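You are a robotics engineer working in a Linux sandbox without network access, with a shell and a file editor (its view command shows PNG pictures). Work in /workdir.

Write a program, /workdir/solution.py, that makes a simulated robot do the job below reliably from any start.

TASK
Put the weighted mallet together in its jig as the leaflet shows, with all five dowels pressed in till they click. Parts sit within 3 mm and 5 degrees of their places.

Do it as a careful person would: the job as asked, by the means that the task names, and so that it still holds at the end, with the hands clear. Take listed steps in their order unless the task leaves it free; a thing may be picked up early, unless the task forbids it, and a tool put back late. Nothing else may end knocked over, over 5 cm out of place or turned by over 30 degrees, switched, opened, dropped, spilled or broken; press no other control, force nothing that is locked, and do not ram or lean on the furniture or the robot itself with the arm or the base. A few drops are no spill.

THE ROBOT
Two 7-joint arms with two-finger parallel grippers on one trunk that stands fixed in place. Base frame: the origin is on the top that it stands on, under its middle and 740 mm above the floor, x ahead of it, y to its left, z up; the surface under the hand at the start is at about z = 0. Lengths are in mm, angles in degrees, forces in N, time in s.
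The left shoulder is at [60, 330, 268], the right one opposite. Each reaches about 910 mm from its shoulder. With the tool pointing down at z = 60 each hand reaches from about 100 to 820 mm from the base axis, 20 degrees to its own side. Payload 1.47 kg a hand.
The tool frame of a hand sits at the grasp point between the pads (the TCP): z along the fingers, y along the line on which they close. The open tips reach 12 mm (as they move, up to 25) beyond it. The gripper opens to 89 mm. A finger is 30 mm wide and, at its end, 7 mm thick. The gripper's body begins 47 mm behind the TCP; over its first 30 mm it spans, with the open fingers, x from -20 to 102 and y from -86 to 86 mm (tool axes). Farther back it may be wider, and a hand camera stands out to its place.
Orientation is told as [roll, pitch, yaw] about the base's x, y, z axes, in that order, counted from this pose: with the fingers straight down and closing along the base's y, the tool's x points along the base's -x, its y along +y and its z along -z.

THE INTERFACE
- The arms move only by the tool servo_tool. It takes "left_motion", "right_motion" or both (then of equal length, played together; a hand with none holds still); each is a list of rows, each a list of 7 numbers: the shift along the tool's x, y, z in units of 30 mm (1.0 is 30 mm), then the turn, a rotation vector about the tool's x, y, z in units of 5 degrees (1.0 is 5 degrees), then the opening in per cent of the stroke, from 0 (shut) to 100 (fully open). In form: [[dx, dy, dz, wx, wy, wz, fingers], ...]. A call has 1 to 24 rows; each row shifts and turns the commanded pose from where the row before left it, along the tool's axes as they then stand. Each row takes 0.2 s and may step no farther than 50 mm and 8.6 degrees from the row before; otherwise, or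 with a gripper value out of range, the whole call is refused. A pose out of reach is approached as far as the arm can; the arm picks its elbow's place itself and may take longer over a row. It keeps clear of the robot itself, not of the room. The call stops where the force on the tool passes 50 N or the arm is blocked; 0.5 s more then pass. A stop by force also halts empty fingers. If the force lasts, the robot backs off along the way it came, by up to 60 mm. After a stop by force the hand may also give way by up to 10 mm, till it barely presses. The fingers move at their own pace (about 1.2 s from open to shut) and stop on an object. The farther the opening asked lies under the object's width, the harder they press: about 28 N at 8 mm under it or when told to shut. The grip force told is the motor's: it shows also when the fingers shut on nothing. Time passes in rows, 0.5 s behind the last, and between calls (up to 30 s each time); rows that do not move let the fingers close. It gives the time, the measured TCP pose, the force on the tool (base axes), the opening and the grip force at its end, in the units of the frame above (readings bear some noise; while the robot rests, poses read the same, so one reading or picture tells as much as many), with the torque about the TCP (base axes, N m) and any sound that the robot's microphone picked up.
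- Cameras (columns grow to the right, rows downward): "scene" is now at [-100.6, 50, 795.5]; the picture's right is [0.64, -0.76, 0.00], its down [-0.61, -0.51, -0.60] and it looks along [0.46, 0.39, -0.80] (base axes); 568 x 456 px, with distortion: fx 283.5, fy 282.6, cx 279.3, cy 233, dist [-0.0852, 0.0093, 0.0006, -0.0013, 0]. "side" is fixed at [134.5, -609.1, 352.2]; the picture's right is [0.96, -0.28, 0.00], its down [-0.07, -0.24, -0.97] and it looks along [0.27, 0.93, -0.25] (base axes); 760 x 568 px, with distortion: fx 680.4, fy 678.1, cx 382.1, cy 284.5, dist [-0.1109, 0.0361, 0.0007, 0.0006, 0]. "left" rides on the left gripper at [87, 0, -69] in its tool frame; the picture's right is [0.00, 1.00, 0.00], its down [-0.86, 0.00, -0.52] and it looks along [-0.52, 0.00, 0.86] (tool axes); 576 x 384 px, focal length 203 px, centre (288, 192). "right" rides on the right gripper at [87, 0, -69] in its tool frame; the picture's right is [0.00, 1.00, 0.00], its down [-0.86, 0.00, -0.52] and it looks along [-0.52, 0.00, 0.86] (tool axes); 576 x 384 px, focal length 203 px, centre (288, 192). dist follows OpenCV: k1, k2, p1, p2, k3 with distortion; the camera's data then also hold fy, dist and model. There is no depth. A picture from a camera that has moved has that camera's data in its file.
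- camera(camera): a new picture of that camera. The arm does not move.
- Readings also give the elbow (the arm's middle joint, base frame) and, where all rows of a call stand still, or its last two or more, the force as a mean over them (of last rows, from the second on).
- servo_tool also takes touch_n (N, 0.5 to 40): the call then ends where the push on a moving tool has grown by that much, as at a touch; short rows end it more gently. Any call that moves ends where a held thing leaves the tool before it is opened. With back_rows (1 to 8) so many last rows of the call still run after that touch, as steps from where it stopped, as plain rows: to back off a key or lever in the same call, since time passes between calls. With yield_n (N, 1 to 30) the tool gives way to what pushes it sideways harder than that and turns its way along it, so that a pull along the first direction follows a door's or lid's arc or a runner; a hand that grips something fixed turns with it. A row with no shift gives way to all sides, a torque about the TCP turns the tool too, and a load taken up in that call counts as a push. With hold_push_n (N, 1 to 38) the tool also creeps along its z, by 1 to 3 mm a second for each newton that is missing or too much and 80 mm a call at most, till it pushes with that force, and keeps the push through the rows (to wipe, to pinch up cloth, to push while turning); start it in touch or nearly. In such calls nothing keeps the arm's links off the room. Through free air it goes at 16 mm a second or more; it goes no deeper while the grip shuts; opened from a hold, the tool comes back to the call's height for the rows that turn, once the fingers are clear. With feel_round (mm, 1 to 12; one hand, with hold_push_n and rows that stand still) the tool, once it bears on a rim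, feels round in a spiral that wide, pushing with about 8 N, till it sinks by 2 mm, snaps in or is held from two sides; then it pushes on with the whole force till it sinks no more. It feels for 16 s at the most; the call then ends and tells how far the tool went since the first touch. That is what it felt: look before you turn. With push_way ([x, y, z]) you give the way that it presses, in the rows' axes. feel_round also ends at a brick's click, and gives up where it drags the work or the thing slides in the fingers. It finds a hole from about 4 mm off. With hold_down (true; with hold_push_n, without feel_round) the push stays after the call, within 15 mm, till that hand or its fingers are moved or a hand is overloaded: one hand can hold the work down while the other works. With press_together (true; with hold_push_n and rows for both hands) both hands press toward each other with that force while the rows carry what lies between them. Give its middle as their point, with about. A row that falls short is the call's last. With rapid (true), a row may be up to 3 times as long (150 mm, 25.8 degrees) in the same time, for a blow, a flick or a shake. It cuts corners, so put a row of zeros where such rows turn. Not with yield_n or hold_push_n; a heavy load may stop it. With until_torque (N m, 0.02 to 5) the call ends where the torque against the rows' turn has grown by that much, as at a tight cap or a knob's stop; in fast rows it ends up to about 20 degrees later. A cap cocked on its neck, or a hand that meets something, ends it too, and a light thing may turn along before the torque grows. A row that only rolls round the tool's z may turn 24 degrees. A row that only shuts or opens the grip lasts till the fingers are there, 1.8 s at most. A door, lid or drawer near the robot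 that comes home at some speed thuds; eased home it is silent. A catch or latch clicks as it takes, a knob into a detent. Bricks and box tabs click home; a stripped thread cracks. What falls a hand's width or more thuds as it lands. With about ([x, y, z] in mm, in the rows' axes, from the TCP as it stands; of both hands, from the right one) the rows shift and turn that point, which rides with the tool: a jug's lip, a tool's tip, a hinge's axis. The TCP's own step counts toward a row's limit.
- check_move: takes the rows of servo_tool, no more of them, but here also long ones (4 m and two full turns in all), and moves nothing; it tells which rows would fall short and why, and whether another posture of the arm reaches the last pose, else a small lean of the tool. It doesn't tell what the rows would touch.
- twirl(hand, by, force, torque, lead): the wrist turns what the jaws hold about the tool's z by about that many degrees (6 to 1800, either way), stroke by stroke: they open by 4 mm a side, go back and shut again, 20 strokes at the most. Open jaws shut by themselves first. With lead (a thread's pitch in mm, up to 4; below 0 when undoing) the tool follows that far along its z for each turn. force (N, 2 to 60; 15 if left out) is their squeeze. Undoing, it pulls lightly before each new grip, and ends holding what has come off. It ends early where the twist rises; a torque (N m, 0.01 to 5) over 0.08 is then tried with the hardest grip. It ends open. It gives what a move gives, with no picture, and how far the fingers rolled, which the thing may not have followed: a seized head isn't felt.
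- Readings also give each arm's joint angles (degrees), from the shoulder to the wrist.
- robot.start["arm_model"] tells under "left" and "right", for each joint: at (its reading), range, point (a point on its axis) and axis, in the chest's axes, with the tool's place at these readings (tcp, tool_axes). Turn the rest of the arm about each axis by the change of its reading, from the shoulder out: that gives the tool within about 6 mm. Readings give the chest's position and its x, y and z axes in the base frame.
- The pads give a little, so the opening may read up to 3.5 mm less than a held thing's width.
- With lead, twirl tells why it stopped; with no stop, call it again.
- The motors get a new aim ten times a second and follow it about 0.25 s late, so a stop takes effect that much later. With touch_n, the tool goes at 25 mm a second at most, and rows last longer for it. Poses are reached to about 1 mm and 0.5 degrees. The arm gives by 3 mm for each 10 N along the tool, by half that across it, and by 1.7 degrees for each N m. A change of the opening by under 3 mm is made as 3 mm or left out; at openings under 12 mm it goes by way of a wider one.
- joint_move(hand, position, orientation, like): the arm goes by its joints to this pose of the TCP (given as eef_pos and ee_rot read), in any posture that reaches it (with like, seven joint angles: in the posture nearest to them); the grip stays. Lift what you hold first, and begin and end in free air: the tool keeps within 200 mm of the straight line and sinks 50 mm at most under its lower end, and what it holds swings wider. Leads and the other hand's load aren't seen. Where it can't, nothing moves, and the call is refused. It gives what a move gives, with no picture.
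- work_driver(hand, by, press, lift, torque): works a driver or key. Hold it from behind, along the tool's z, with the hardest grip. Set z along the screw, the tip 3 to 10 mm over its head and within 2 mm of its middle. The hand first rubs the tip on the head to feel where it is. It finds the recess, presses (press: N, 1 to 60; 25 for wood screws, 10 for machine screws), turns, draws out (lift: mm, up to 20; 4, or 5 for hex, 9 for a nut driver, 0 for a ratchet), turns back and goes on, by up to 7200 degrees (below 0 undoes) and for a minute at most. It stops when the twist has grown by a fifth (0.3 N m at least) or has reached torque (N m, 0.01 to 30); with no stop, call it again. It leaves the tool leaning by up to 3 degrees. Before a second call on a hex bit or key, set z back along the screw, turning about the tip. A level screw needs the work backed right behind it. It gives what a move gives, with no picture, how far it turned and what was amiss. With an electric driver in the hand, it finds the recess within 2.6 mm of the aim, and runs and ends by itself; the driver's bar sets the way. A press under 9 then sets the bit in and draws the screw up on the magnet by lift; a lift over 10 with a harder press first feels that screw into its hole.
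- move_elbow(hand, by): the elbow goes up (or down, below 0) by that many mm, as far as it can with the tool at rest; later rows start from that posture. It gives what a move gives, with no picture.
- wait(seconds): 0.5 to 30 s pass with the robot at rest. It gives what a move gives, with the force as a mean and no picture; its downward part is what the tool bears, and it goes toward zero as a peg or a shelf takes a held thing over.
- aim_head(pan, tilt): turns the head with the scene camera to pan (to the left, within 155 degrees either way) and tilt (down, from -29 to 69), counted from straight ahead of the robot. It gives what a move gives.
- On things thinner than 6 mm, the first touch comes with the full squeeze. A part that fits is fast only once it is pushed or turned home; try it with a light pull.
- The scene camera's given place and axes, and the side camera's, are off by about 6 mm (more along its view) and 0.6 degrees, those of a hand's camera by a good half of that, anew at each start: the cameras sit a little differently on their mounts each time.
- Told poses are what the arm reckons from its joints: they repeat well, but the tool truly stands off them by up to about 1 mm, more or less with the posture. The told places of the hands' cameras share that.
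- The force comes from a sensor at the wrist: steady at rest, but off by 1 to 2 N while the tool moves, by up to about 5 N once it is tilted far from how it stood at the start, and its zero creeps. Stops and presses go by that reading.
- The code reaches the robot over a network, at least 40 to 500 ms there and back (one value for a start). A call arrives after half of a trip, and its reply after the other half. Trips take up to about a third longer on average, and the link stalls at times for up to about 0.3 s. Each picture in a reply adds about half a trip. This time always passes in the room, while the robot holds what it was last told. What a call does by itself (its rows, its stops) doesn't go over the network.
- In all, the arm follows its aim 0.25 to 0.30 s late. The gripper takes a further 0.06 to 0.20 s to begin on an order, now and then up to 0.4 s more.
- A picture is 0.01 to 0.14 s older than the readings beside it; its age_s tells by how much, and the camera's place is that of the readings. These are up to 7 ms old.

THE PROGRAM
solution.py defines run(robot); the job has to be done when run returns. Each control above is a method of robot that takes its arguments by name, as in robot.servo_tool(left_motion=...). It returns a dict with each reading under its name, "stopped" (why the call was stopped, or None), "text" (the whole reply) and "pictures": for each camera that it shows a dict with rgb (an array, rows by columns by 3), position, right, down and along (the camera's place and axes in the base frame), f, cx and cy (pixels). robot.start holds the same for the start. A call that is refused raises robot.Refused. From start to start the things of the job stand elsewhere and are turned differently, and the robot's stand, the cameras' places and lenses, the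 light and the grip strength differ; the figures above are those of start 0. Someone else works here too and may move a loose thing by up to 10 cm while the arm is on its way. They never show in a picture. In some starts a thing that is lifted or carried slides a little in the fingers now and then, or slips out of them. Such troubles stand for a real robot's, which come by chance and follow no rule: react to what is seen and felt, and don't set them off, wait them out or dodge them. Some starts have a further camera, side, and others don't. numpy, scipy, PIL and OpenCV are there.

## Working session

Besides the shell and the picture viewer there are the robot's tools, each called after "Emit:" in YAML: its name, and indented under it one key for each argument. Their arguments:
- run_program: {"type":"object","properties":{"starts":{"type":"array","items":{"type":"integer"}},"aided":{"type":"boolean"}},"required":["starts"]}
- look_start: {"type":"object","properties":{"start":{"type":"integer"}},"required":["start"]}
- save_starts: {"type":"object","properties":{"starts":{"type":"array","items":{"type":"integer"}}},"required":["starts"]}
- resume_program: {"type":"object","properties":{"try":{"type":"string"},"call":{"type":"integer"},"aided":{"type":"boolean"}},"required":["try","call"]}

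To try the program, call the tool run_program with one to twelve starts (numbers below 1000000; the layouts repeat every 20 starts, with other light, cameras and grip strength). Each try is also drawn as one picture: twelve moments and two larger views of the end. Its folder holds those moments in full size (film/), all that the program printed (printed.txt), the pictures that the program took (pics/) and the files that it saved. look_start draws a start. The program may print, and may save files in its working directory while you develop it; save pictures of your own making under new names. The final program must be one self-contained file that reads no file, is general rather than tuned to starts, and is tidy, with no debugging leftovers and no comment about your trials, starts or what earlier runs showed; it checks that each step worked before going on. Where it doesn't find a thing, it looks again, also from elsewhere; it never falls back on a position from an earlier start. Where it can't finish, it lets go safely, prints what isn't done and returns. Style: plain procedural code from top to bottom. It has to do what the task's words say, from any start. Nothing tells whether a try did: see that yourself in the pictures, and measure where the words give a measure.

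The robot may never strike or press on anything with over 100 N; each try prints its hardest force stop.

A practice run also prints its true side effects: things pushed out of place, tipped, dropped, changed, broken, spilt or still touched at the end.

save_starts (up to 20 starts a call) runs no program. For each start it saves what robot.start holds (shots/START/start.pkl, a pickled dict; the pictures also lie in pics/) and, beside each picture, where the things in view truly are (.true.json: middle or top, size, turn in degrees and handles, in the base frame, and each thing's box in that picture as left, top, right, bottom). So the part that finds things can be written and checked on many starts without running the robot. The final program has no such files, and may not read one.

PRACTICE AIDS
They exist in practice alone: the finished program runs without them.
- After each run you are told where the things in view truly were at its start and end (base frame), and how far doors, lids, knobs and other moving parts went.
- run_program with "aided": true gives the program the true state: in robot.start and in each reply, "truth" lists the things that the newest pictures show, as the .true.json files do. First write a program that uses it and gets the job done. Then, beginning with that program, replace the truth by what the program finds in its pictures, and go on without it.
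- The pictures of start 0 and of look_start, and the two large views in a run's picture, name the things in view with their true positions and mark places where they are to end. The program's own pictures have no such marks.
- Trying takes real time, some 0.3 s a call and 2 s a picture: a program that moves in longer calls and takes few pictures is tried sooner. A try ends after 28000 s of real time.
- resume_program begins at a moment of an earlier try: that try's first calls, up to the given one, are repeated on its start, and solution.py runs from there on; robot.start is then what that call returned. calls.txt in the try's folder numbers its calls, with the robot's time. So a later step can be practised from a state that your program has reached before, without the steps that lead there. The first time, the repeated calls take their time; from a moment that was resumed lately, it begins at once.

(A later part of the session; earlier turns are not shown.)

Emit:
resume_program:
  try: "043_start3013"
  call: 169

```text
start 3013: the program ran to its end; ended at 474 s after 60 calls; force stops 0; side effects: ml dowel0 is still touched; picture: runs/045_start3013/film.png
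truly, at the start (base frame, mm): marked cheek middle [248.0, 364.0, 9.0], turned -82.0 degrees; mallet handle middle [306.0, 241.0, 11.0], turned -89.0 degrees; red cheek middle [463.0, 385.0, 9.0], turned -163.0 degrees; core block middle [132.0, -4.0, 11.0], turned -144.0 degrees; brass weight middle [512.0, -186.0, 11.0], turned 65.0 degrees; core block middle [417.0, -209.0, 11.0], turned 116.0 degrees; brass weight middle [166.0, -256.0, 11.0], turned 8.0 degrees; dowel middle [258.0, -38.0, 31.0], turned -90.0 degrees; dowel middle [294.0, -82.0, 31.0], turned -90.0 degrees; dowel middle [330.0, -38.0, 31.0], turned -90.0 degrees; dowel middle [366.0, -82.0, 31.0], turned -90.0 degrees; dowel middle [402.0, -38.0, 31.0], turned -90.0 degrees; leaflet middle [615.0, 81.0, 133.0], turned -90.0 degrees; vice screw middle [326.0, -301.0, 18.0], turned -89.0 degrees; vice screw middle [326.0, -371.0, 18.0], turned -91.0 degrees
truly, at the end (base frame, mm): marked cheek middle [416.0, 101.0, 17.0], turned -90.0 degrees; mallet handle middle [306.0, 241.0, 11.0], turned -89.0 degrees; red cheek middle [462.0, 386.0, 9.0], turned -163.0 degrees; core block middle [132.0, -4.0, 11.0], turned -144.0 degrees; brass weight middle [512.0, -186.0, 11.0], turned 65.0 degrees; core block middle [417.0, -209.0, 11.0], turned 116.0 degrees; brass weight middle [166.0, -256.0, 11.0], turned 8.0 degrees; dowel middle [396.0, 142.0, 60.0], turned -128.0 degrees; dowel middle [294.0, -82.0, 31.0], turned -90.0 degrees; dowel middle [330.0, -38.0, 31.0], turned -90.0 degrees; dowel middle [366.0, -82.0, 31.0], turned -90.0 degrees; dowel middle [402.0, -38.0, 31.0], turned -90.0 degrees; leaflet middle [616.0, 81.0, 133.0], turned -91.0 degrees; vice screw middle [326.0, -436.0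, 18.0], turned -88.0 degrees; vice screw middle [326.0, -371.0, 18.0], turned -91.0 degrees; vice screw middle [326.0, -301.0, 18.0], turned -89.0 degrees
The rest: ['dowel', 'dowel', 'dowel', 'dowel', 'dowel', 'handle', 'block', 'block', 'weight', 'weight', 'red cheek']
STOP holds it over its place
END [474s] real 153 looks 12
```

```bash
cd /workdir && grep -v "^    look\|^    jm" runs/045_start3013/log.txt | cut -c1-170 | head -70
```

```text
The rest: ['dowel', 'dowel', 'dowel', 'dowel', 'dowel', 'handle', 'block', 'block', 'weight', 'weight', 'red cheek']
STEP ('dowel', -19.5, 41) [360s] real 80
  seek dowel [394.8, 139.9, 39.0] yaw -0.1 tilt 0.0 [360s]
  anyhow 150 0.53 (3 views) dowel [390.5, 152.6, 31.0] yaw 5.1 tilt 90.0
  anyhow 150 0.19 (3 views) dowel [533.4, 191.6, 63.0] yaw 130.3 tilt 90.0
  anyhow 24 0.47 (3 views) dowel [390.8, 152.6, 31.0] yaw 4.6 tilt 90.0
  anyhow 24 0.12 (3 views) dowel [382.8, 136.2, 53.3] yaw 2.9 tilt 14.7
  seek found dowel [390.8, 152.6, 31.0] yaw 4.6 tilt 90.0
  planning took 6
  confirm True [0.57, 0.4] dowel [392.1, 150.5, 31.0] yaw 4.3 tilt 90.0
  planning took 7
  pick left spare [304.0, 100.0, 16.0] head 4 tilt 45 w 10+11 tcp [-26.3, 0.0, 34.1]
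    servo [285.5, 81.6, 51.9] aim [285.0, 81.3, 47.1] F [-0.1, -0.5, 0.4] gap 10.1  stopped in row 11 (left hand): the force on the tool changed by as muc
  confirm True [0.67, 0.67, 0.09] dowel [304.3, 100.3, 43.0] yaw 44.9 tilt 0.0
  pick left final head 0 tilt 0 w 10+12 tcp [0.0, 0.0, 51.0]
  grip 0.75 d [-0.3, 0.0, -0.1] rot [0.0, -0.5, 0.0] reg [-0.7, -1.2, 0.1] dowel [393.1, 138.6, 109.2] yaw 44.9 tilt 0.7
  grip 0.74 d [0.3, -0.0, -0.0] rot [0.0, 0.4, 0.0] reg [-0.7, -1.5, 0.0] dowel [395.6, 139.4, 60.3] yaw 44.9 tilt 0.6
  grip 0.75 d [-0.0, 0.0, -0.0] rot [-0.0, -0.0, -0.0] reg [-0.6, -1.5, -0.1] dowel [395.2, 140.5, 60.1] yaw 44.9 tilt 0.1
  grip 0.74 d [-0.0, -0.0, -0.0] rot [-0.0, 0.0, 0.0] reg [-0.8, -1.5, -0.2] dowel [394.5, 139.3, 59.9] yaw 44.9 tilt 0.1
STOP holds it over its place
END [474s] real 153 looks 12
```

```bash
cd /workdir && cp -r src bak/src_k && ls bak src && cat mk.sh && wc -l src/*.py && cat h4.py
```

```text
bak:
final_022.py
final_h.py
final_j.py
src_a
src_b
src_c
src_d
src_e
src_f
src_g
src_h
src_i
src_j
src_k

src:
p1.py
p2.py
p3.py
p4.py
tail.py
x_drag.py
x_drag2.py
x_drop.py
x_flip.py
x_loud.py
x_miss.py
x_move.py
x_probe.py
x_res.py
x_right.py
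#!/bin/sh
# mk.sh [extra files]: dev build;  mk.sh final: clean build
cd /workdir
if [ "$1" = final ]; then cat src/p1.py src/p2.py src/p3.py src/p4.py > solution.py; else cat src/p1.py src/p2.py src/p3.py src/p4.py src/tail.py "$@" > solution.py; fi
python -m py_compile solution.py && wc -l solution.py
   411 src/p1.py
   485 src/p2.py
   338 src/p3.py
   584 src/p4.py
   110 src/tail.py
    20 src/x_drag.py
    16 src/x_drag2.py
    31 src/x_drop.py
    40 src/x_flip.py
     1 src/x_loud.py
    12 src/x_miss.py
     4 src/x_move.py
    32 src/x_probe.py
    26 src/x_res.py
    32 src/x_right.py
  2142 total
exec(open('rebuild.py').read()); exec(open('mkres2.py').read())
run='043_start3013'
rebuild(run,[11,15,19],[24,28,34,38])
mc=all_of('marked cheek')[0]; mc.update(pose=jig_pose()@shift(z=8),fixed=True)
fit([flat(mc,1,1)],[view_of(run,n) for n in (202,205,208)])
part=all_of('dowel')[0]; part.update(lost=True,pose=pose_at(site_of(STEPS[1]),0))
write_resume()
open('src/x_res.py','a').write('''
for t in _S['things']:
    if t['kind']=='dowel' and not t.get('lost'): t['fixed']=True
def _stop(hand, site): raise SystemExit('holds it over its place')
lower_into = _stop
''')
```

```bash
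cd /workdir && ./mk.sh final && cp solution.py bak/final_k.py && cat src/p1.py
```

```text
1818 solution.py
"""Puts the weighted mallet together in its jig.

The left hand assembles; the right hand only fetches what the left cannot reach. Parts are
found and measured by fitting their edges in the pictures of the hand cameras.
Poses are 4x4 matrices in the base frame, lengths are in mm and angles in degrees.
"""
import itertools
import math

import cv2
import numpy as np
from scipy import fft, ndimage
from scipy.sparse.csgraph import dijkstra
from scipy.spatial import ConvexHull
from scipy.spatial.transform import Rotation

# ---------------------------------------------------------------- The kit and the room

DOWEL_HOLES = [(-19.5, 41), (-19.5, -41), (0, 0), (19.5, 41), (19.5, -41)]
RACK_HOLES = [(-72, 22), (-36, -22), (0, 22), (36, -22), (72, 22)]
CHEEK = dict(boxes=[(-29, 29, -65, 65, 0, 18)], holes=[(x, y, 5.2) for x, y in DOWEL_HOLES], period=180)

# A thing's frame lies in its underside and is turned as the thing sits in the jig.
# boxes: x0, x1, y0, y1, z0, z1; holes: x, y, radius, in the top of the first box;
# pocket: half its width and length, and its floor; period: the turn that leaves the thing the same;
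# turns: how a fixture may stand; hold: the x at which it is best held; eased: how much its edges are taken off;
# blind: its holes do not go through, so that it has a right way up;
# hue: log(red / green) and log(green / blue) against the table's, and their spreads;
# vivid: how much more a find counts if it has this telling hue.
KINDS = {
    'jig': dict(boxes=[(-225, 48, -85, 85, 0, 16), (-210, -185, -17.5, 17.5, 16, 26),
                       (-210, -185, 17.5, 40, 16, 32), (-210, -185, -40, -17.5, 16, 32)],
                holes=[(x, y, 3.7) for x in (-213, 39) for y in (-75, 75)], pocket=(30, 66, 8),
                turns=(-15, 15), hue=(0.14, 0.29, 0.08, 0.1)),
    'rack': dict(boxes=[(-88, 88, -36, 36, 0, 20)], holes=[(x, y, 5.5) for x, y in RACK_HOLES],
                 turns=(-15, 15), hue=(0.18, 0.29, 0.08, 0.1)),
    'marked cheek': dict(CHEEK, blind=True, hue=(0.25, 0.18, 0.1, 0.08)),
    'red cheek': dict(CHEEK, hue=(0.66, 0.2, 0.18, 0.12)),
    'handle': dict(boxes=[(-35.5, 35.5, -16, 16, 0, 22), (-224, -35.5, -16, 16, 0, 22)], holes=[(0, 0, 5.5)],
                   bevels=[0, 5], period=360, hold=-88, hue=(0.11, 0.27, 0.08, 0.1)),
    'block': dict(boxes=[(-29, 29, -24, 24, 0, 22)], holes=[(-19.5, 0, 5.5), (0, 0, 10.5), (19.5, 0, 5.5)],
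                  eased=0.3, period=180, hue=(0.11, 0.28, 0.08, 0.1)),
    'weight': dict(boxes=[(-10, 10, -10, 10, 0, 21)], radius=10, chamfer=1.5, holes=[(0, 0, 8.7)],
                   hue=(0.25, 1.0, 0.13, 0.29), vivid=1.4),
    'dowel': dict(boxes=[(-5, 5, -5, 5, 0, 54)], radius=5, chamfer=1.5, hue=(0.24, 0.36, 0.09, 0.11)),
    'leaflet': dict(boxes=[(-6, 150, -222, 222, 0, 336)]),
    'wall': dict(boxes=[(-1500, 1500, 0, 300, -100, 1500)]),
    'column': dict(boxes=[(-52, 52, -52, 52, 0, 200), (-64, 64, -64, 64, 0, 16)], radius=52),
    'trunk': dict(boxes=[(-45, 45, -45, 45, 0, 900)], radius=45),
    'link': dict(radius=95),
}
LEAFLET_LEAN = 36
FIXTURES = ['jig', 'rack']
LOOSE_PARTS = ['marked cheek', 'red cheek', 'handle', 'block', 'block', 'weight', 'weight']

# The leaflet's steps: the part, its x and y in the jig, and the heights of its underside
# when seated, where it first meets the work, and where the fingers let it go.
STEPS = ([('marked cheek', 0, 0, 8, 16, 12)]
         + [('dowel', x, y, 12, 26, 17) for x, y in DOWEL_HOLES]
         + [('handle', 0, 0, 26, 66, 26)]
         + [('block', 0, y, 26, 66, 26) for y in (41, -41)]
         + [('weight', 0, y, 26, 48, 40) for y in (41, -41)]
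         + [('red cheek', 0, 0, 48, 66, 48)])

SHOULDERS = {'left': np.array([60.0, 330.0, 268.0]), 'right': np.array([60.0, -330.0, 268.0])}
OTHER = {'left': 'right', 'right': 'left'}
STROKE = 88.7
CARRY_HEIGHT = 82
CLUTTER_HEIGHT = 45
TRAVEL_ROOM = (25, 12, 45)
SURE = 0.3
CERTAIN = 0.45
PLAIN = 0.6

robot_state = {}
things = []
chance = np.random.default_rng(0)


class Trouble(Exception):
    """Something did not go as it should; the step can be tried again."""


class Refusal(Trouble):
    """A move cannot be made; nothing has gone wrong by it."""


# ---------------------------------------------------------------- Geometry

def shift(x=0.0, y=0.0, z=0.0):
    pose = np.eye(4)
    pose[:3, 3] = x, y, z
    return pose


def turn(x=0.0, y=0.0, z=0.0):
    """The pose that turns by this rotation vector."""
    pose = np.eye(4)
    pose[:3, :3] = cv2.Rodrigues(np.radians([x, y, z]))[0]
    return pose


def inverse(pose):
    back = np.eye(4)
    back[:3, :3] = pose[:3, :3].T
    back[:3, 3] = -pose[:3, 3] @ pose[:3, :3]
    return back


def carried(pose, points):
    return np.asarray(points, float) @ pose[:3, :3].T + pose[:3, 3]


def unit(vectors):
    return vectors / (np.linalg.norm(vectors, axis=-1, keepdims=True) + 1e-12)


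def angle_between(a, b):
    return math.degrees(math.acos(np.clip(unit(np.asarray(a, float)) @ unit(np.asarray(b, float)), -1, 1)))


def turn_between(a, b):
    """The rotation vector from pose a to pose b, in the axes of a."""
    return Rotation.from_matrix(a[:3, :3].T @ b[:3, :3]).as_rotvec(degrees=True)


def tilt_of(pose):
    return angle_between(pose[:3, 2], (0, 0, 1))


def heading_of(vector):
    return math.degrees(math.atan2(vector[1], vector[0]))


FINGERS_DOWN = turn(y=180)


def pointing_down(heading):
    """The fingers straight down, with the camera on the side of this heading."""
    return turn(z=heading + 180) @ FINGERS_DOWN


def box_corners(box):
    return np.array(list(itertools.product(box[0:2], box[2:4], box[4:6])), float)


def box_skin(box, spacing):
    """Points all over the faces of a box."""
    ticks = [np.linspace(a, b, max(2, math.ceil((b - a) / spacing) + 1)) for a, b in zip(box[0::2], box[1::2])]
    points = np.array(list(itertools.product(*ticks)))
    return points[(np.isclose(points, box[0::2]) | np.isclose(points, box[1::2])).any(1)]


def is_round(thing):
    return 'radius' in KINDS[thing['kind']]


def body_corners(kind):
    """The corners of each convex body of a kind."""
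    spec = KINDS[kind]
    if 'radius' in spec:
        radius, chamfer, height = spec['radius'], spec['chamfer'], spec['boxes'][0][5]
        rings = [(radius - chamfer, 0), (radius, chamfer), (radius, height - chamfer), (radius - chamfer, height)]
        angles = np.radians(np.arange(0, 360, 18))
        return [np.array([(r * math.cos(a), r * math.sin(a), z) for r, z in rings for a in angles])]
    bodies = []
    for box, bevel in itertools.zip_longest(spec['boxes'], spec.get('bevels', []), fillvalue=0):
        narrow = np.add(box, (0, 0, bevel, -bevel, 0, 0))
        low = np.add(box, (0, 0, 0, 0, bevel, -bevel))
        bodies.append(np.unique(np.vstack([box_corners(narrow), box_corners(low)]), axis=0))
    return bodies


def edge_samples(a, b, normal_a, normal_b):
    count = max(1, round(np.linalg.norm(b - a) / 5))
    return [np.r_[a + (b - a) * (i + 0.5) / count, unit(b - a), normal_a, normal_b] for i in range(count)]


def model_edges(kind):
    """Rows of points on a kind's edges: place, direction, and the normals of the two faces."""
    spec, rows = KINDS[kind], []
    for corners in body_corners(kind):
        hull = ConvexHull(corners)
        normals = hull.equations[:, :3]
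        for i, neighbours in enumerate(hull.neighbors):
            for j in neighbours:
                if j > i and normals[i] @ normals[j] < 0.999:
                    ends = corners[np.intersect1d(hull.simplices[i], hull.simplices[j])]
                    rows += edge_samples(*ends - spec.get('eased', 0) * (normals[i] + normals[j]), normals[i], normals[j])
    top, up, hollow = spec['boxes'][0][5], (0, 0, 1), (0, 0, 0)
    for x, y, radius in spec.get('holes', []):
        for a in np.linspace(0, 2 * np.pi, 12 if radius < 8 else 20, endpoint=False):
            c, s = math.cos(a), math.sin(a)
            rows.append(np.r_[x + radius * c, y + radius * s, top, -s, c, 0, up, hollow])
    if 'pocket' in spec:
        x, y, _ = spec['pocket']
        rim = np.array([(x, y, top), (-x, y, top), (-x, -y, top), (x, -y, top)], float)
        for a, b in zip(rim, np.roll(rim, 1, axis=0)):
            rows += edge_samples(a, b, up, hollow)
    return np.array(rows)


def prepare_models():
    for kind, spec in KINDS.items():
        if 'hue' in spec:
            spec['edges'] = model_edges(kind)
            spec['corners'] = np.vstack(body_corners(kind))
            spec['middle'] = (spec['corners'].min(0) + spec['corners'].max(0)) / 2
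            spec['skin'] = np.vstack([box_skin(box, 10) for box in spec['boxes']])
            if 'radius' in spec:
                ring = [turn(z=a)[:2, 0] * spec['radius'] for a in range(0, 360, 45)]
                spec['skin'] = np.array([(x, y, z) for x, y in ring for z in np.linspace(0, spec['boxes'][0][5], 7)])


def resting_pose(kind, stance):
    """The pose of a thing that is turned by stance and rests with its middle over the origin."""
    pose = stance @ shift(*-KINDS[kind]['middle'])
    return shift(z=-carried(pose, KINDS[kind]['corners'])[:, 2].min()) @ pose


def middle_of(thing):
    return carried(thing['pose'], KINDS[thing['kind']]['middle'])


def turned_over(kind, pose):
    middle = KINDS[kind]['middle']
    return pose @ shift(*middle) @ turn(x=180) @ shift(*-middle)


def uprightness(kind, pose):
    """1 for a thing that stands as it should, 0 for one on its side, and -1 for one with the wrong face up."""
    return pose[2, 2] if KINDS[kind].get('blind') else abs(pose[2, 2])


def foot_of(thing):
    return carried(thing['pose'], KINDS[thing['kind']]['corners'])[:, 2].min()


def all_of(kind):
    return [thing for thing in things if thing['kind'] == kind]


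def others_than(*left_out):
    return [thing for thing in things if all(thing is not out for out in left_out) and not thing.get('lost')]


def hollow_boxes(spec):
    """The boxes of a kind, with its pocket left free."""
    if 'pocket' not in spec:
        return spec['boxes']
    (x0, x1, y0, y1, z0, z1), (x, y, floor) = spec['boxes'][0], spec['pocket']
    return [(x0, -x, y0, y1, z0, z1), (x, x1, y0, y1, z0, z1), (x0, x1, y0, -y, z0, z1), (x0, x1, y, y1, z0, z1),
            (x0, x1, y0, y1, -20, floor)] + spec['boxes'][1:]


def solids_of(chosen):
    """The boxes of these things: frames that map points into them, half sizes, corner radii."""
    frames, halves, radii = [], [], []
    for thing in chosen:
        spec = KINDS[thing['kind']]
        for box in thing.get('boxes') or hollow_boxes(spec):
            low, high = np.array(box[0::2], float), np.array(box[1::2], float)
            frames.append(inverse(thing['pose'] @ shift(*(low + high) / 2)))
            halves.append((high - low) / 2)
            radii.append(thing.get('radius') or spec.get('radius', 0.0))
    return np.reshape(frames, (-1, 4, 4)), np.reshape(halves, (-1, 3)), np.array(radii, float)


def backdrop_solids():
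    return solids_of(all_of('wall') + all_of('leaflet'))


def corner_distance(a, b):
    """How far a point is outside a square corner, from how far it is beyond each of its sides."""
    return np.sqrt(np.maximum(a, 0) ** 2 + np.maximum(b, 0) ** 2) + np.minimum(np.maximum(a, b), 0)


def solid_distances(points, solids):
    """For each solid, the distances of the points from it."""
    frames, halves, radii = solids
    x, y, z = (np.abs(frames[:, :3, :3] @ points.T + frames[:, :3, 3:]) - halves[..., None]).transpose(1, 0, 2)
    sideways = corner_distance(x + radii[:, None], y + radii[:, None]) - radii[:, None]
    return corner_distance(sideways, z)


def solids_near(solids, point, reach):
    near = solid_distances(np.array([point]), solids)[:, 0] < reach
    return tuple(part[near] for part in solids)


def clearances(points, solids):
    """How far each point is from the nearest solid or the table."""
    return np.vstack([solid_distances(points, solids), points[:, 2]]).min(0)


# ---------------------------------------------------------------- The shape and reach of the arms

def fingertip(gap):
    """How far the tips stand beyond the TCP at this opening."""
    return -29.9 + math.sqrt(55 ** 2 - ((gap - 17) / 2) ** 2)


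def finger_boxes(gap, grow=0.0):
    """Pads, knuckles and links of both fingers, widened outward by grow."""
    tip, boxes = fingertip(gap), []
    for thickness, start, end in ((7.5, 0, 16), (13, 16, 37), (22, 37, 52), (42, 52, 110)):
        inner, outer = gap / 2, gap / 2 + thickness + grow
        for y0, y1 in ((inner, outer), (-outer, -inner)):
            boxes.append((-15 - grow, 15 + grow, y0, y1, tip - end, tip - start))
    return boxes


def hand_points(gap, grow=0.0):
    """Points all over the gripper and its camera, in the tool frame."""
    known, key = robot_state['hand points'], (round(gap), grow)
    if key not in known:
        body = [(-24, 24, -56, 56, -80, -47), (-39, 39, -56, 56, -180, -80), (39, 103, -25, 25, -115, -59)]
        fingers = finger_boxes(gap, grow)
        known[key] = np.vstack([box_skin(box, 6) for box in fingers[:4]]
                               + [box_skin(box, 12) for box in fingers[4:6]]
                               + [box_skin(box, 22) for box in fingers[6:] + body])
    return known[key]


def forward(hand, joints):
    """The tool's pose at these joint angles, and a point and the axis of each joint."""
    model = robot_state['model'][hand]
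    rotation, offset, points, axes = np.eye(3), np.array([0, 0, SHOULDERS[hand][2]]), [], []
    for point, axis, change in zip(model['point'], model['axis'], np.radians(joints - model['at'])):
        points.append(rotation @ point + offset)
        axes.append(rotation @ axis)
        rotation = rotation @ cv2.Rodrigues(axis * change)[0]
        offset = points[-1] - rotation @ point
    tool = shift(*(rotation @ model['tcp'] + offset))
    tool[:3, :3] = rotation @ model['tool_axes'].T
    return tool, np.array(points), np.array(axes)


def solve_joints(hand, tool, seed):
    """Joint angles near the seed that give this pose with the seed's third joint, or None."""
    joints, free = np.array(seed, float), [0, 1, 3, 4, 5, 6]
    for _ in range(30):
        now, points, axes = forward(hand, joints)
        error = np.r_[(tool[:3, 3] - now[:3, 3]) / 300, cv2.Rodrigues(tool[:3, :3] @ now[:3, :3].T)[0][:, 0]]
        if np.abs(error).max() < 3e-4:
            joints = (joints + 180) % 360 - 180
            return joints if within_limits(hand, joints) else None
        jacobian = np.vstack([np.cross(axes, now[:3, 3] - points).T / 300, axes.T])[:, free]
        step = jacobian.T @ np.linalg.solve(jacobian @ jacobian.T + 1e-4 * np.eye(6), error)
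        joints[free] += np.degrees(step) * min(1, 0.5 / np.abs(step).max())
    return None


def within_limits(hand, joints):
    """Whether the joints are in their ranges, with the upper arm well away from the trunk."""
    low, high = robot_state['model'][hand]['range'].T
    return np.all((joints > low + 2.5) & (joints < high - 2.5)) and abs(joints[0]) < 130 and joints[1] > -74


def arm_balls(hand, joints):
    """The tool's pose, and the centres and radii of balls that cover the arm from the shoulder on."""
    tool, points, axes = forward(hand, joints)
    shoulder, elbow, wrist = points[1] - 68 * axes[1], points[3] + 75 * axes[3], points[5]
    centres = [points[1], shoulder, *np.linspace(shoulder, points[2], 4)[1:], points[3],
               *np.linspace(elbow, wrist, 5), wrist - 60 * axes[5], points[6], points[6] + 60 * tool[:3, 2]]
    return tool, np.array(centres), np.array([58] * 5 + [55] * 3 + [48] * 4 + [45] * 2)


def arm_bodies(hand, joints):
    """An arm as things for the other arm to keep clear of, with the wide berth that the robot asks for."""
    tool, centres, radii = arm_balls(hand, joints)
    links = [dict(kind='link', pose=shift(*centre), boxes=[(-r - 52, r + 52, -r - 52, r + 52, -r - 25, r + 25)])
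             for centre, r in zip(centres, radii)]
    return links + [dict(kind='wall', pose=tool, boxes=[(-40, 103, -88, 88, -180, 25)])]


def arm_clearance(hand, joints, solids):
    """How far the arm is from the solids, and its wrist from its own shoulder."""
    _, centres, radii = arm_balls(hand, joints)
    own = np.linalg.norm(centres[:3, None] - centres[None, -4:], axis=2) - radii[:3, None] - radii[None, -4:]
    return min((clearances(centres[2:-1], solids) - radii[2:-1]).min(), own.min() + 15)


def side_of(joints):
    """Whether the wrist is upright (0) or turned over to one side (1 or -1). A held thing bars a change of that."""
    return int(np.sign(joints[4])) if abs(joints[4]) > 90 else 0


def keeps_side(joints, wrist):
    return 98 < wrist * joints[4] < 168 if wrist else abs(joints[4]) < 82


def posture_for(hand, tools, solids, wrist):
    """Joint angles for the last of these poses, in a posture that reaches all of them safely; or None."""
    reach = max(np.linalg.norm(carried(tool, (0, 0, -247)) - SHOULDERS[hand]) for tool in tools)
    if reach > 700:
        return None
    side = -1 if hand == 'left' else 1
    bearing = heading_of(carried(tools[0], (0, 0, -247)) - SHOULDERS[hand])
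    roll = side * (bearing - heading_of(tools[0][:3, 1]) - 90)
    for swivel in (25, -25, 0, 40, -40, 55, -55, 75, -75) if wrist else (0, 20, -20, 40, -40, 60, -60, 80, -80):
        joints = np.array([side * bearing - swivel, -10, swivel, 135, 0, 50, roll], float)
        if wrist:
            joints += (0, -10, 0, 20, 180, -90, 180)
        for tool in tools:
            joints = solve_joints(hand, tool, joints)
            if joints is None or not keeps_side(joints, wrist) or arm_clearance(hand, joints, solids) < 25:
                break
        else:
            return joints
    return None
```

```bash
cd /workdir && cat src/p2.py
```

```text
# ---------------------------------------------------------------- Moving

def reading(hand, name):
    return np.array(robot_state['reading'][f'{hand}_{name}'], float)


def joints_of(hand):
    return reading(hand, 'joint angles')


def gap_of(hand):
    return float(reading(hand, 'finger_gap'))


def tool_of(hand):
    tool = shift(*reading(hand, 'eef_pos'))
    tool[:3, :3] = Rotation.from_euler('xyz', reading(hand, 'ee_rot'), degrees=True).as_matrix()
    return tool @ FINGERS_DOWN


def load_of(hand):
    """What this hand holds: the thing, its pose in the tool frame and its width; or None."""
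    return robot_state['load'].get(hand)


def call(control, **arguments):
    """Uses a control and keeps its readings; a held thing moves along, and its loss is a Trouble."""
    robot = robot_state['robot']
    try:
        reply = getattr(robot, control)(**arguments)
    except robot.Refused as refusal:
        raise Refusal(f'{control} was refused: {refusal}') from None
    robot_state['reading'] = reply
    robot_state['clicks'] += any(sound in str(reply.get('heard')) for sound in ('snap', 'click'))
    stopped = reply['stopped'] or ''
    for hand, load in list(robot_state['load'].items()):
        thing = load['thing']
        thing['pose'] = tool_of(hand) @ load['grip']
        if 'left the tool' in stopped or abs(gap_of(hand) - load['width']) > 4:
            del robot_state['load'][hand]
            thing['lost'] = True
            robot_state['aim'][hand] = tool_of(hand)
            raise Trouble(f"the {thing['kind']} slipped out of the fingers")
    return stopped


def glide(hand, target, stride=20.0, **options):
    """Moves the tool along a straight line; says whether it was stopped on the way."""
    start = robot_state['aim'][hand]
    way, rotation = target[:3, 3] - start[:3, 3], turn_between(start, target)
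    count = max(1, math.ceil(np.linalg.norm(way) / stride), math.ceil(np.linalg.norm(rotation) / 5))
    rows = [[*(way @ (start @ turn(*rotation * i / count))[:3, :3] / count / 30), *(rotation / count / 5),
             robot_state['opening'][hand]] for i in range(count)]
    robot_state['aim'][hand] = target
    for first in range(0, count, 24):
        stopped = call('servo_tool', **{f'{hand}_motion': np.array(rows[first:first + 24]).tolist()}, **options)
        if stopped:
            aim = tool_of(hand)
            if "row's line" in stopped:
                share = (aim[:3, 3] - start[:3, 3]) @ way / (way @ way + 1e-9)
                aim = shift(*way * share) @ start @ turn(*rotation * np.clip(share, 0, 1))
            robot_state['aim'][hand] = aim
            return True
    return False


def set_gap(hand, gap):
    robot_state['opening'][hand] = float(np.clip(100 * gap / STROKE, 0, 100))
    glide(hand, robot_state['aim'][hand])


def outline_of(hand):
    """Points on the hand and on what it holds, in the tool frame."""
    points, load = hand_points(gap_of(hand)), load_of(hand)
    return np.vstack([points, carried(load['grip'], KINDS[load['thing']['kind']]['skin'])]) if load else points


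def surroundings(hand):
    """The solids of all that is not held, and of the other arm."""
    held = [load['thing'] for load in robot_state['load'].values()]
    return solids_of(others_than(*held) + arm_bodies(OTHER[hand], joints_of(OTHER[hand])))


def parking_for(hand):
    """A pose and a posture that are out of the other arm's way."""
    side = 1 if hand == 'left' else -1
    for x, y in ((320, 420), (340, 330), (330, 260)):
        target = shift(x, side * y, 320) @ turn(z=-35 * side) @ FINGERS_DOWN
        posture = posture_for(hand, [target], solids_of(others_than()), 0)
        if posture is not None:
            return target, posture
    return tool_of(hand), joints_of(hand)


def obstacles_for(hand, part):
    """The solids of all but this part, and of the other arm once it is parked.

    The robot keeps its hands well off its columns, so these count as wider with each try at the part that has failed.
    """
    wide = KINDS['column']['radius'] + 12 * min(3, len(part.get('failed', [])))
    berths = [dict(column, boxes=[(-wide, wide, -wide, wide, 60, 200)], radius=wide) for column in all_of('column')]
    return solids_of(others_than(part) + berths + arm_bodies(OTHER[hand], parking_for(OTHER[hand])[1]))


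def raised(tool, outline, height=CARRY_HEIGHT):
    """This pose, lifted till the lowest point of the outline is at least at that height."""
    return shift(z=max(0.0, height - carried(tool, outline)[:, 2].min())) @ tool


def rise(hand, height=CARRY_HEIGHT):
    aim = robot_state['aim'][hand]
    target = raised(aim, outline_of(hand), height)
    if target[2, 3] > aim[2, 3] + 2 and glide(hand, target):
        raise Trouble('the hand was stopped on its way up')


def room_left(hand, joints, outline, solids, backdrop):
    """Clearances on the way: of the arm, of the hand with its load, and of either from the wall and the leaflets."""
    tool, centres, radii = arm_balls(hand, joints)
    points = carried(tool, outline)
    free = min(clearances(points, solids_near(solids, tool[:3, 3], 330)).min(), points[:, 2].min() - CLUTTER_HEIGHT)
    wide = min(clearances(points, backdrop).min(), (clearances(centres[4:], backdrop) - radii[4:]).min())
    return np.array([arm_clearance(hand, joints, solids), free, wide])


def route(hand, goal):
    """Joint angles to pass through, so that the arm gets to the goal clear of everything."""
    start, outline, solids = joints_of(hand), outline_of(hand), surroundings(hand)
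    backdrop = backdrop_solids()
    ends = [(joints, room_left(hand, joints, outline, solids, backdrop) - 3) for joints in (start, goal)]

    def free(joints):
        near_ends = [room + np.array([0, 0, 0.6]) * np.abs(joints - end)[:6].max() for end, room in ends]
        return (room_left(hand, joints, outline, solids, backdrop) >= np.min([TRAVEL_ROOM, *near_ends], axis=0)).all()

    def clear(a, b):
        shares = np.linspace(0, 1, int(np.abs(b - a).max() / 2.5) + 3)[1:-1]
        return all(free(a + (b - a) * share) for share in chance.permutation(shares))

    if clear(start, goal):
        return [goal]
    nodes = [start, goal]
    for spread in np.linspace(0.1, 1.5, 400):
        node = start + (goal - start) * chance.uniform(-0.1, 1.1) + chance.normal(0, spread, 7) * (25, 20, 25, 20, 20, 20, 0)
        if load_of(hand) and not keeps_side(node, side_of(start)):
            continue
        if (within_limits(hand, node) and forward(hand, node)[0][2, 2] < -0.4
                and (room_left(hand, node, outline, solids, backdrop) >= np.add(TRAVEL_ROOM, 4)).all()):
            nodes.append(node)
    nodes = np.array(nodes)
    lengths = np.linalg.norm((nodes[:, None] - nodes[None]) * (1, 1.5, 1, 1, 0.6, 0.6, 0.3), axis=2) + 25
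    checked = set()
    for _ in range(600):
        before = dijkstra(lengths, indices=1, return_predecessors=True)[1]
        if before[0] < 0:
            break
        path = [0]
        while path[-1] != 1:
            path.append(before[path[-1]])
        for a, b in zip(path, path[1:]):
            if (a, b) not in checked and not clear(nodes[a], nodes[b]):
                lengths[a, b] = lengths[b, a] = np.inf
                break
            checked.add((a, b))
        else:
            return list(nodes[path[1:]])
    raise Refusal('there is no free way for the arm')


def swing(hand, joints, tool):
    """Moves by the joints, in pieces so short that the robot makes no detours of its own."""
    start = joints_of(hand)
    count = math.ceil(np.abs((joints - start) / (50, 35, 50, 35, 60, 40, 120)).max() + 1e-6)
    for like in np.linspace(start, joints, count + 1)[1:]:
        pose = tool if np.allclose(like, joints) else forward(hand, like)[0]
        angles = Rotation.from_matrix((pose @ FINGERS_DOWN)[:3, :3]).as_euler('xyz', degrees=True)
        stopped = call('joint_move', hand=hand, position=pose[:3, 3].tolist(), orientation=angles.tolist(),
                       like=like.tolist())
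        robot_state['aim'][hand] = tool_of(hand) if stopped else pose
        if stopped:
            raise Trouble(f'the arm was stopped on its way: {stopped}')


def travel(hand, target, posture):
    """Takes the tool to a pose in free air."""
    if posture is None:
        raise Refusal('a place is out of reach')
    rise(hand)
    for joints in route(hand, posture)[:-1]:
        swing(hand, joints, forward(hand, joints)[0])
    swing(hand, posture, target)


def park(hand):
    target, posture = parking_for(hand)
    if np.linalg.norm(tool_of(hand)[:3, 3] - target[:3, 3]) > 5:
        travel(hand, target, posture)


def push_down(hand, lowest, force, at_rest):
    """Pushes straight down until a click, that height of the TCP or that force over the one at rest.

    Under load the arm also gives way sideways, which would tilt and wedge the work, so
    the aim is led against that, step by step.
    """
    line, clicks = tool_of(hand), robot_state['clicks']
    for _ in range(25):
        aim, now, push = robot_state['aim'][hand], tool_of(hand)[:3, 3], reading(hand, 'contact_force') - at_rest
        if now[2] <= lowest or push[2] > force or robot_state['clicks'] > clicks:
            break
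        lead = (aim[:3, 3] - now + 0.12 * push)[:2] * (1 + 3 / max(push[2], 6))
        if glide(hand, shift(*line[:2, 3] + np.clip(lead, -9, 9) - aim[:2, 3], -1.5) @ aim):
            break
    glide(hand, shift(z=tool_of(hand)[2, 3] - line[2, 3]) @ line)


# ---------------------------------------------------------------- Seeing

NOMINAL_MOUNT = shift(86.7, 0, -69.5) @ turn(y=-31.14) @ turn(z=90)


def hues_of(rgb):
    """log(red / green), log(green / blue) and the log of the brightness at each pixel."""
    logs = np.log(cv2.GaussianBlur(rgb, (0, 0), 1.0) + 6)
    return np.dstack([logs[..., 0] - logs[..., 1], logs[..., 1] - logs[..., 2], logs.mean(2)])


def grey_of(hues):
    """The hue that this camera gives the grey table."""
    pixels = hues[:220].reshape(-1, 3)
    pixels = pixels[pixels[:, 2] > np.percentile(pixels[:, 2], 15), :2]
    grey = np.array([0.04, 0.0])
    for reach in (0.2, 0.12, 0.07, 0.05):
        near = np.linalg.norm(pixels - grey, axis=1) < reach
        grey = np.median(pixels[near], axis=0) if near.any() else grey
    return np.r_[grey, 0].astype(np.float32)


def view_from(hand, picture):
    rgb = np.asarray(picture['rgb'], np.float32)
    hues = hues_of(rgb)
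    red, green, blue = cv2.split(cv2.GaussianBlur(rgb, (0, 0), 1.0))
    shades = np.dstack([cv2.GaussianBlur(rgb.mean(2), (0, 0), 0.65), 1.3 * (red - green), 1.3 * (green - blue)])
    grey = robot_state['grey'].setdefault(hand, grey_of(hues))
    return dict(hand=hand, tool=tool_of(hand), gap=gap_of(hand), shades=shades, hues=hues - grey,
                focal=picture['f'], centre=np.array([picture['cx'], picture['cy']]) - 0.5)


def look(hand):
    call('wait', seconds=0.5)
    return view_from(hand, robot_state['robot'].camera(camera=hand)['pictures'][hand])


def camera_of(view):
    return view['tool'] @ robot_state['mount'][view['hand']]


def project(view, points):
    """The pixels of these points, and their depths."""
    local = carried(inverse(camera_of(view)), points)
    depth = np.maximum(local[..., 2], 1.0)
    return local[..., :2] / depth[..., None] * view['focal'] + view['centre'], depth


def sample(image, pixels, interpolation=cv2.INTER_LINEAR):
    pixels = np.clip(pixels, -10, 1000).astype(np.float32)
    return cv2.remap(image, pixels[..., 0], pixels[..., 1], interpolation, borderMode=cv2.BORDER_REPLICATE)


def open_pixels(view):
    """1 where the picture shows neither its own border nor the gripper, else 0."""
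    mask = np.zeros(view['shades'].shape[:2], np.float32)
    mask[4:-4, 4:-4] = 1
    for box in finger_boxes(view['gap']) + [(-40, 24, -56, 56, -75, -47)]:
        corners = box_corners(box)
        corners[:, 2] = np.maximum(corners[:, 2], -75)
        pixels = project(view, carried(view['tool'], corners))[0]
        cv2.fillConvexPoly(mask, cv2.convexHull(np.round(pixels).astype(np.int32)), 0)
    return mask


def in_sight(view, points, blockers):
    """Which of the points are in the picture and hidden neither by the gripper nor by these solids."""
    if not len(points):
        return np.zeros(0, bool)
    frames, halves, _ = blockers
    eye = camera_of(view)[:3, 3]
    starts = (points + 2.5 * unit(eye - points)) @ frames[:, :3, :3].transpose(0, 2, 1) + frames[:, None, :3, 3]
    ways = (frames[:, :3, :3] @ eye + frames[:, :3, 3])[:, None] - starts
    ways = np.where(np.abs(ways) < 1e-9, 1e-9, ways)
    a, b = (halves[:, None] - starts) / ways, (-halves[:, None] - starts) / ways
    hidden = (np.maximum(np.minimum(a, b).max(2), 0) < np.minimum(np.maximum(a, b).min(2), 1)).any(0)
    pixels, depth = project(view, points)
    return ~hidden & (depth > 30) & (sample(open_pixels(view), pixels[None])[0] > 0.99)


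def edges_facing(kind, pose, eye):
    """The places and directions of the edges that show from this point: outlines and sharp creases."""
    edges = KINDS[kind]['edges']
    toward = unit(carried(inverse(pose), eye) - edges[:, :3])
    a, b = (toward * edges[:, 6:9]).sum(1), (toward * edges[:, 9:12]).sum(1)
    sharp = (edges[:, 6:9] * edges[:, 9:12]).sum(1) < 0.3
    more, less = np.maximum(a, b), np.minimum(a, b)
    shown = np.where(sharp, (more > 0.12) & ((less < 0.02) | (less > 0.12)), (more > 1e-3) & (less <= 1e-3))
    return carried(pose, edges[shown, :3]), edges[shown, 3:6] @ pose[:3, :3].T


def trace_edges(thing, view, width, blockers):
    """Looks for the thing's edges up to width pixels from where they should be.

    Gives the points in sight, their normals in the picture, the offsets found and how clear they are.
    """
    points, directions = edges_facing(thing['kind'], thing['pose'], camera_of(view)[:3, 3])
    seen = in_sight(view, points, blockers)
    if not seen.any():
        return np.zeros((0, 3)), np.zeros((0, 2)), np.zeros(0), np.zeros(0)
    points, directions = points[seen], directions[seen]
    pixels = project(view, points)[0]
    along = unit(project(view, points + 0.1 * directions)[0] - pixels)
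    normals = along[:, ::-1] * (1, -1)
    steps = np.arange(-width - 1, width + 1.01, 0.5)
    lines = pixels[:, None] + steps[None, :, None] * normals[:, None]
    left, middle, right = (sample(view['shades'], lines + side * along[:, None], cv2.INTER_CUBIC) for side in (-1, 0, 1))
    mean = (left + middle + right) / 3
    across = np.linalg.norm(mean[:, 2:] - mean[:, :-2], axis=2)
    lengthwise = np.linalg.norm(right - left, axis=2)[:, 2:-2] / 2
    before, at, after, steps = across[:, :-2], across[:, 1:-1], across[:, 2:], steps[2:-2]
    clear = at ** 2 / (at ** 2 + 4 * lengthwise ** 2 + 9) * ((at >= before) & (at > after))
    rows, best = np.arange(len(points)), (clear * at ** 0.3 * np.exp(-0.5 * (steps / width) ** 2)).argmax(1)
    before, at, after = before[rows, best], at[rows, best], after[rows, best]
    offsets = steps[best] + np.clip(0.25 * (before - after) / np.minimum(before - 2 * at + after, -1e-6), -0.3, 0.3)
    return points, normals, offsets, clear[rows, best]


def blockers_of(thing):
    return solids_near(solids_of(others_than(thing)), middle_of(thing), 300)


def fit(entries, views, widths=(6, 4, 2.5, 1.5, 1.5), mount=None, focus=None):
    """Moves things till their edges lie on those in the pictures.

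    Each entry is a thing, the axes in which it may move, and how far it is likely to be off along and
    about them. With mount (six such figures) the camera's place on the hand is fitted too.
    With a focus, the edges near that point count most.
    """
    slack = np.concatenate([entry[2] for entry in entries] + [mount or (0,) * 6]) * np.tile(
        np.r_[1, 1, 1, np.radians([1, 1, 1])], len(entries) + 1)
    moved = np.zeros(len(slack))
    blockers = [blockers_of(entry[0]) for entry in entries]
    for width in widths:
        rows, offsets, weights = [], [], []
        for (number, (thing, axes, _)), view in itertools.product(enumerate(entries), views):
            points, normals, found, clear = trace_edges(thing, view, width, blockers[number])
            camera = camera_of(view)
            local = carried(inverse(camera), points)
            slope = np.c_[normals, -(normals * local[:, :2]).sum(1) / local[:, 2]] * view['focal'] / local[:, 2:]
            in_world = slope @ camera[:3, :3].T
            block = np.zeros((len(points), len(slack)))
            block[:, 6 * number:6 * number + 6] = np.c_[in_world @ axes, np.cross(points - middle_of(thing), in_world) @ axes]
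            block[:, -6:] = -np.c_[slope, np.cross(local, slope)]
            rows.append(block * slack)
            offsets.append(found)
            near = 1 / (1 + ((points - focus) ** 2).sum(1) / 60 ** 2) if focus is not None else 1
            weights.append(near * clear ** 2)
        rows, offsets, weights = np.vstack(rows), np.concatenate(offsets), np.concatenate(weights)
        step = np.zeros(len(slack))
        for scale in (1.0, 0.5, 0.3, 0.3):
            robust = 2 * weights / (1 + ((offsets - rows @ step) / (scale * width)) ** 2)
            step = np.linalg.solve(rows.T @ (rows * robust[:, None]) + np.eye(len(slack)), rows.T @ (robust * offsets) - moved)
        moved += step
        step = (step * slack).reshape(-1, 6)
        for (thing, axes, _), change in zip(entries, step):
            middle = middle_of(thing)
            thing['pose'] = (shift(*middle + axes @ change[:3]) @ turn(*np.degrees(axes @ change[3:]))
                             @ shift(*-middle) @ thing['pose'])
        if mount:
            hand = views[0]['hand']
            robot_state['mount'][hand] = robot_state['mount'][hand] @ shift(*step[-1, :3]) @ turn(*np.degrees(step[-1, 3:]))


def flat(thing, reach, spin):
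    """An entry for fit: the thing slides and turns on what it lies on."""
    still = is_round(thing) and abs(thing['pose'][2, 2]) > 0.9
    return thing, np.eye(3), (reach, reach, 0, 0, 0, 0 if still else spin)


def likeness(kind, hues):
    u, v, spread_u, spread_v = KINDS[kind]['hue']
    return np.exp(-0.5 * (((hues[..., 0] - u) / spread_u) ** 2 + ((hues[..., 1] - v) / spread_v) ** 2))


def with_known_edges(views):
    """The views, each with a mask of the edges that the known things account for."""
    marked = []
    for view in views:
        mask = np.zeros(view['shades'].shape[:2], np.uint8)
        for thing in others_than():
            if 'edges' in KINDS[thing['kind']]:
                points, directions = edges_facing(thing['kind'], thing['pose'], camera_of(view)[:3, 3])
                seen = in_sight(view, points, blockers_of(thing))
                ends = project(view, np.stack([points - 2.5 * directions, points + 2.5 * directions], 1)[seen])[0]
                cv2.polylines(mask, list(np.round(ends).astype(np.int32)), False, 1, 4)
        marked.append(dict(view, known=mask.astype(np.float32)))
    return marked


def support(thing, views):
    """How well the pictures bear the thing out, by its edges and by its colour: each from 0 to 1."""
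    blockers, middle = blockers_of(thing), middle_of(thing)
    edges, colours = np.array([0.0, 1e-9]), np.array([0.0, 1e-9])
    for view in views:
        weight = (200 / np.linalg.norm(camera_of(view)[:3, 3] - middle)) ** 3
        points, _, offsets, clear = trace_edges(thing, view, 2, blockers)
        if len(points):
            new = 1 - sample(view['known'], project(view, points)[0][None])[0] if 'known' in view else np.ones(len(points))
            edges += weight * np.array([(new * clear * np.exp(-0.5 * (offsets / 0.9) ** 2)).sum(), (0.4 + 0.6 * new).sum() + 3])
            inner = np.vstack([points + unit(middle - points) * depth for depth in (3, 6)])
            hues = sample(view['hues'], project(view, inner)[0][None])[0]
            well_lit = np.interp(hues[:, 2], (2.4, 3.3, 5.1, 5.4), (0.04, 1, 1, 0.04))
            colours += weight * np.array([well_lit @ likeness(thing['kind'], hues), well_lit.sum()])
    return edges[0] / edges[1], colours[0] / colours[1]


def plane_cells(plane, reach, pitch):
    ticks = np.arange(-reach, reach + pitch, pitch)
    return carried(plane, np.dstack([*np.meshgrid(ticks, ticks, indexing='ij'), np.zeros((len(ticks),) * 2)]))


def plan_view(views, plane, reach, pitch):
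    """For each view: its shades and hues on a square of this plane, how much each cell counts and which are new."""
    points = plane_cells(plane, reach, pitch)
    for view in views:
        pixels, depth = project(view, points)
        toward = camera_of(view)[:3, 3] - points
        distance = np.linalg.norm(toward, axis=2)
        weight = (sample(open_pixels(view), pixels) > 0.99) * (depth > 30) * (
            200 * np.maximum(toward @ plane[:3, 2], 0) / distance ** 2) ** 2
        weight = cv2.erode(weight.astype(np.float32), np.ones((5, 5), np.uint8))
        new = 1 - sample(view['known'], pixels) if 'known' in view else 1
        yield sample(view['shades'], pixels), sample(view['hues'], pixels), weight, new


def best_matches(field, pattern, spins, pitch, gain, count):
    """Slides and turns a pattern (x, y, value) over a field; gives scores with poses in the field's plane."""
    size = len(field)
    padded = fft.next_fast_len(size + int(np.abs(pattern[0]).max() * 1.1 / pitch))
    spectrum = fft.fft2(field.astype(np.complex64), (padded, padded))
    best, best_spin = np.full(field.shape, -1.0, np.float32), np.zeros(field.shape)
    for spin in spins:
        cells = np.round(pattern[0] @ turn(z=spin)[:2, :2].T / pitch).astype(int)
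        kernel = np.zeros((padded, padded), np.complex64)
        twist = np.exp(2j * math.radians(spin)) if np.iscomplexobj(pattern[1]) else 1
        np.add.at(kernel, (cells[:, 0], cells[:, 1]), pattern[1] * twist / len(cells))
        score = fft.ifft2(spectrum * np.conj(fft.fft2(kernel)))[:size, :size].real * gain
        best_spin[score > best] = spin
        best = np.maximum(best, score)
    peaks = np.argwhere(best == ndimage.maximum_filter(best, int(12 / pitch) * 2 + 1))
    peaks = peaks[np.argsort(-best[peaks[:, 0], peaks[:, 1]])[:count]]
    return [(best[i, j], shift((i - size // 2) * pitch, (j - size // 2) * pitch) @ turn(z=best_spin[i, j])) for i, j in peaks]


def search(kind, views, ground, stance, reach, count=4):
    """Scores and poses at which a thing of this kind, turned by stance, may rest on the ground plane."""
    spec = KINDS[kind]
    resting = resting_pose(kind, stance)
    points, directions = edges_facing(kind, resting, (0, 0, 1e6))
    height, size = np.median(points[:, 2]), np.linalg.norm(points[:, :2], axis=1).max()
    pitch = 1.5 if size < 50 else 2.0
    reach = pitch * math.ceil((reach + size) / pitch)
    edges, colour, total = 0, 0, 1e-6
    for shades, hues, weight, new in plan_view(views, ground @ shift(z=height), reach, pitch):
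        slopes = (cv2.Sobel(shades, cv2.CV_32F, 0, 1) + 1j * cv2.Sobel(shades, cv2.CV_32F, 1, 0)) / 8
        edges = edges + weight * new * (slopes ** 2).sum(2) / ((np.abs(slopes) ** 2).sum(2) + 25)
        colour, total = colour + weight * likeness(kind, hues), total + weight
    cells = plane_cells(ground @ shift(z=height), reach, pitch)
    in_front = clearances(cells.reshape(-1, 3), backdrop_solids()).reshape(cells.shape[:2]) > 0
    gain = np.sqrt(cv2.GaussianBlur(colour / total, (0, 0), min(size, 35) / 2 / pitch)) * in_front
    normals = (directions[:, 1] - 1j * directions[:, 0]) ** 2
    turns = spec.get('turns', (0, 1 if 'radius' in spec and tilt_of(stance) < 1 else 180))
    spins = np.arange(*turns, min(8, 200 / size))
    matches = best_matches(edges / total, (points[:, :2], normals), spins, pitch, gain, count)
    flips = (0, 180) if kind == 'handle' else (0, 45, 90, 135) if kind == 'weight' and len(spins) > 1 else (0,)
    return [(score, ground @ pose @ turn(z=flip) @ resting) for score, pose in matches for flip in flips if score > 0.12]
```

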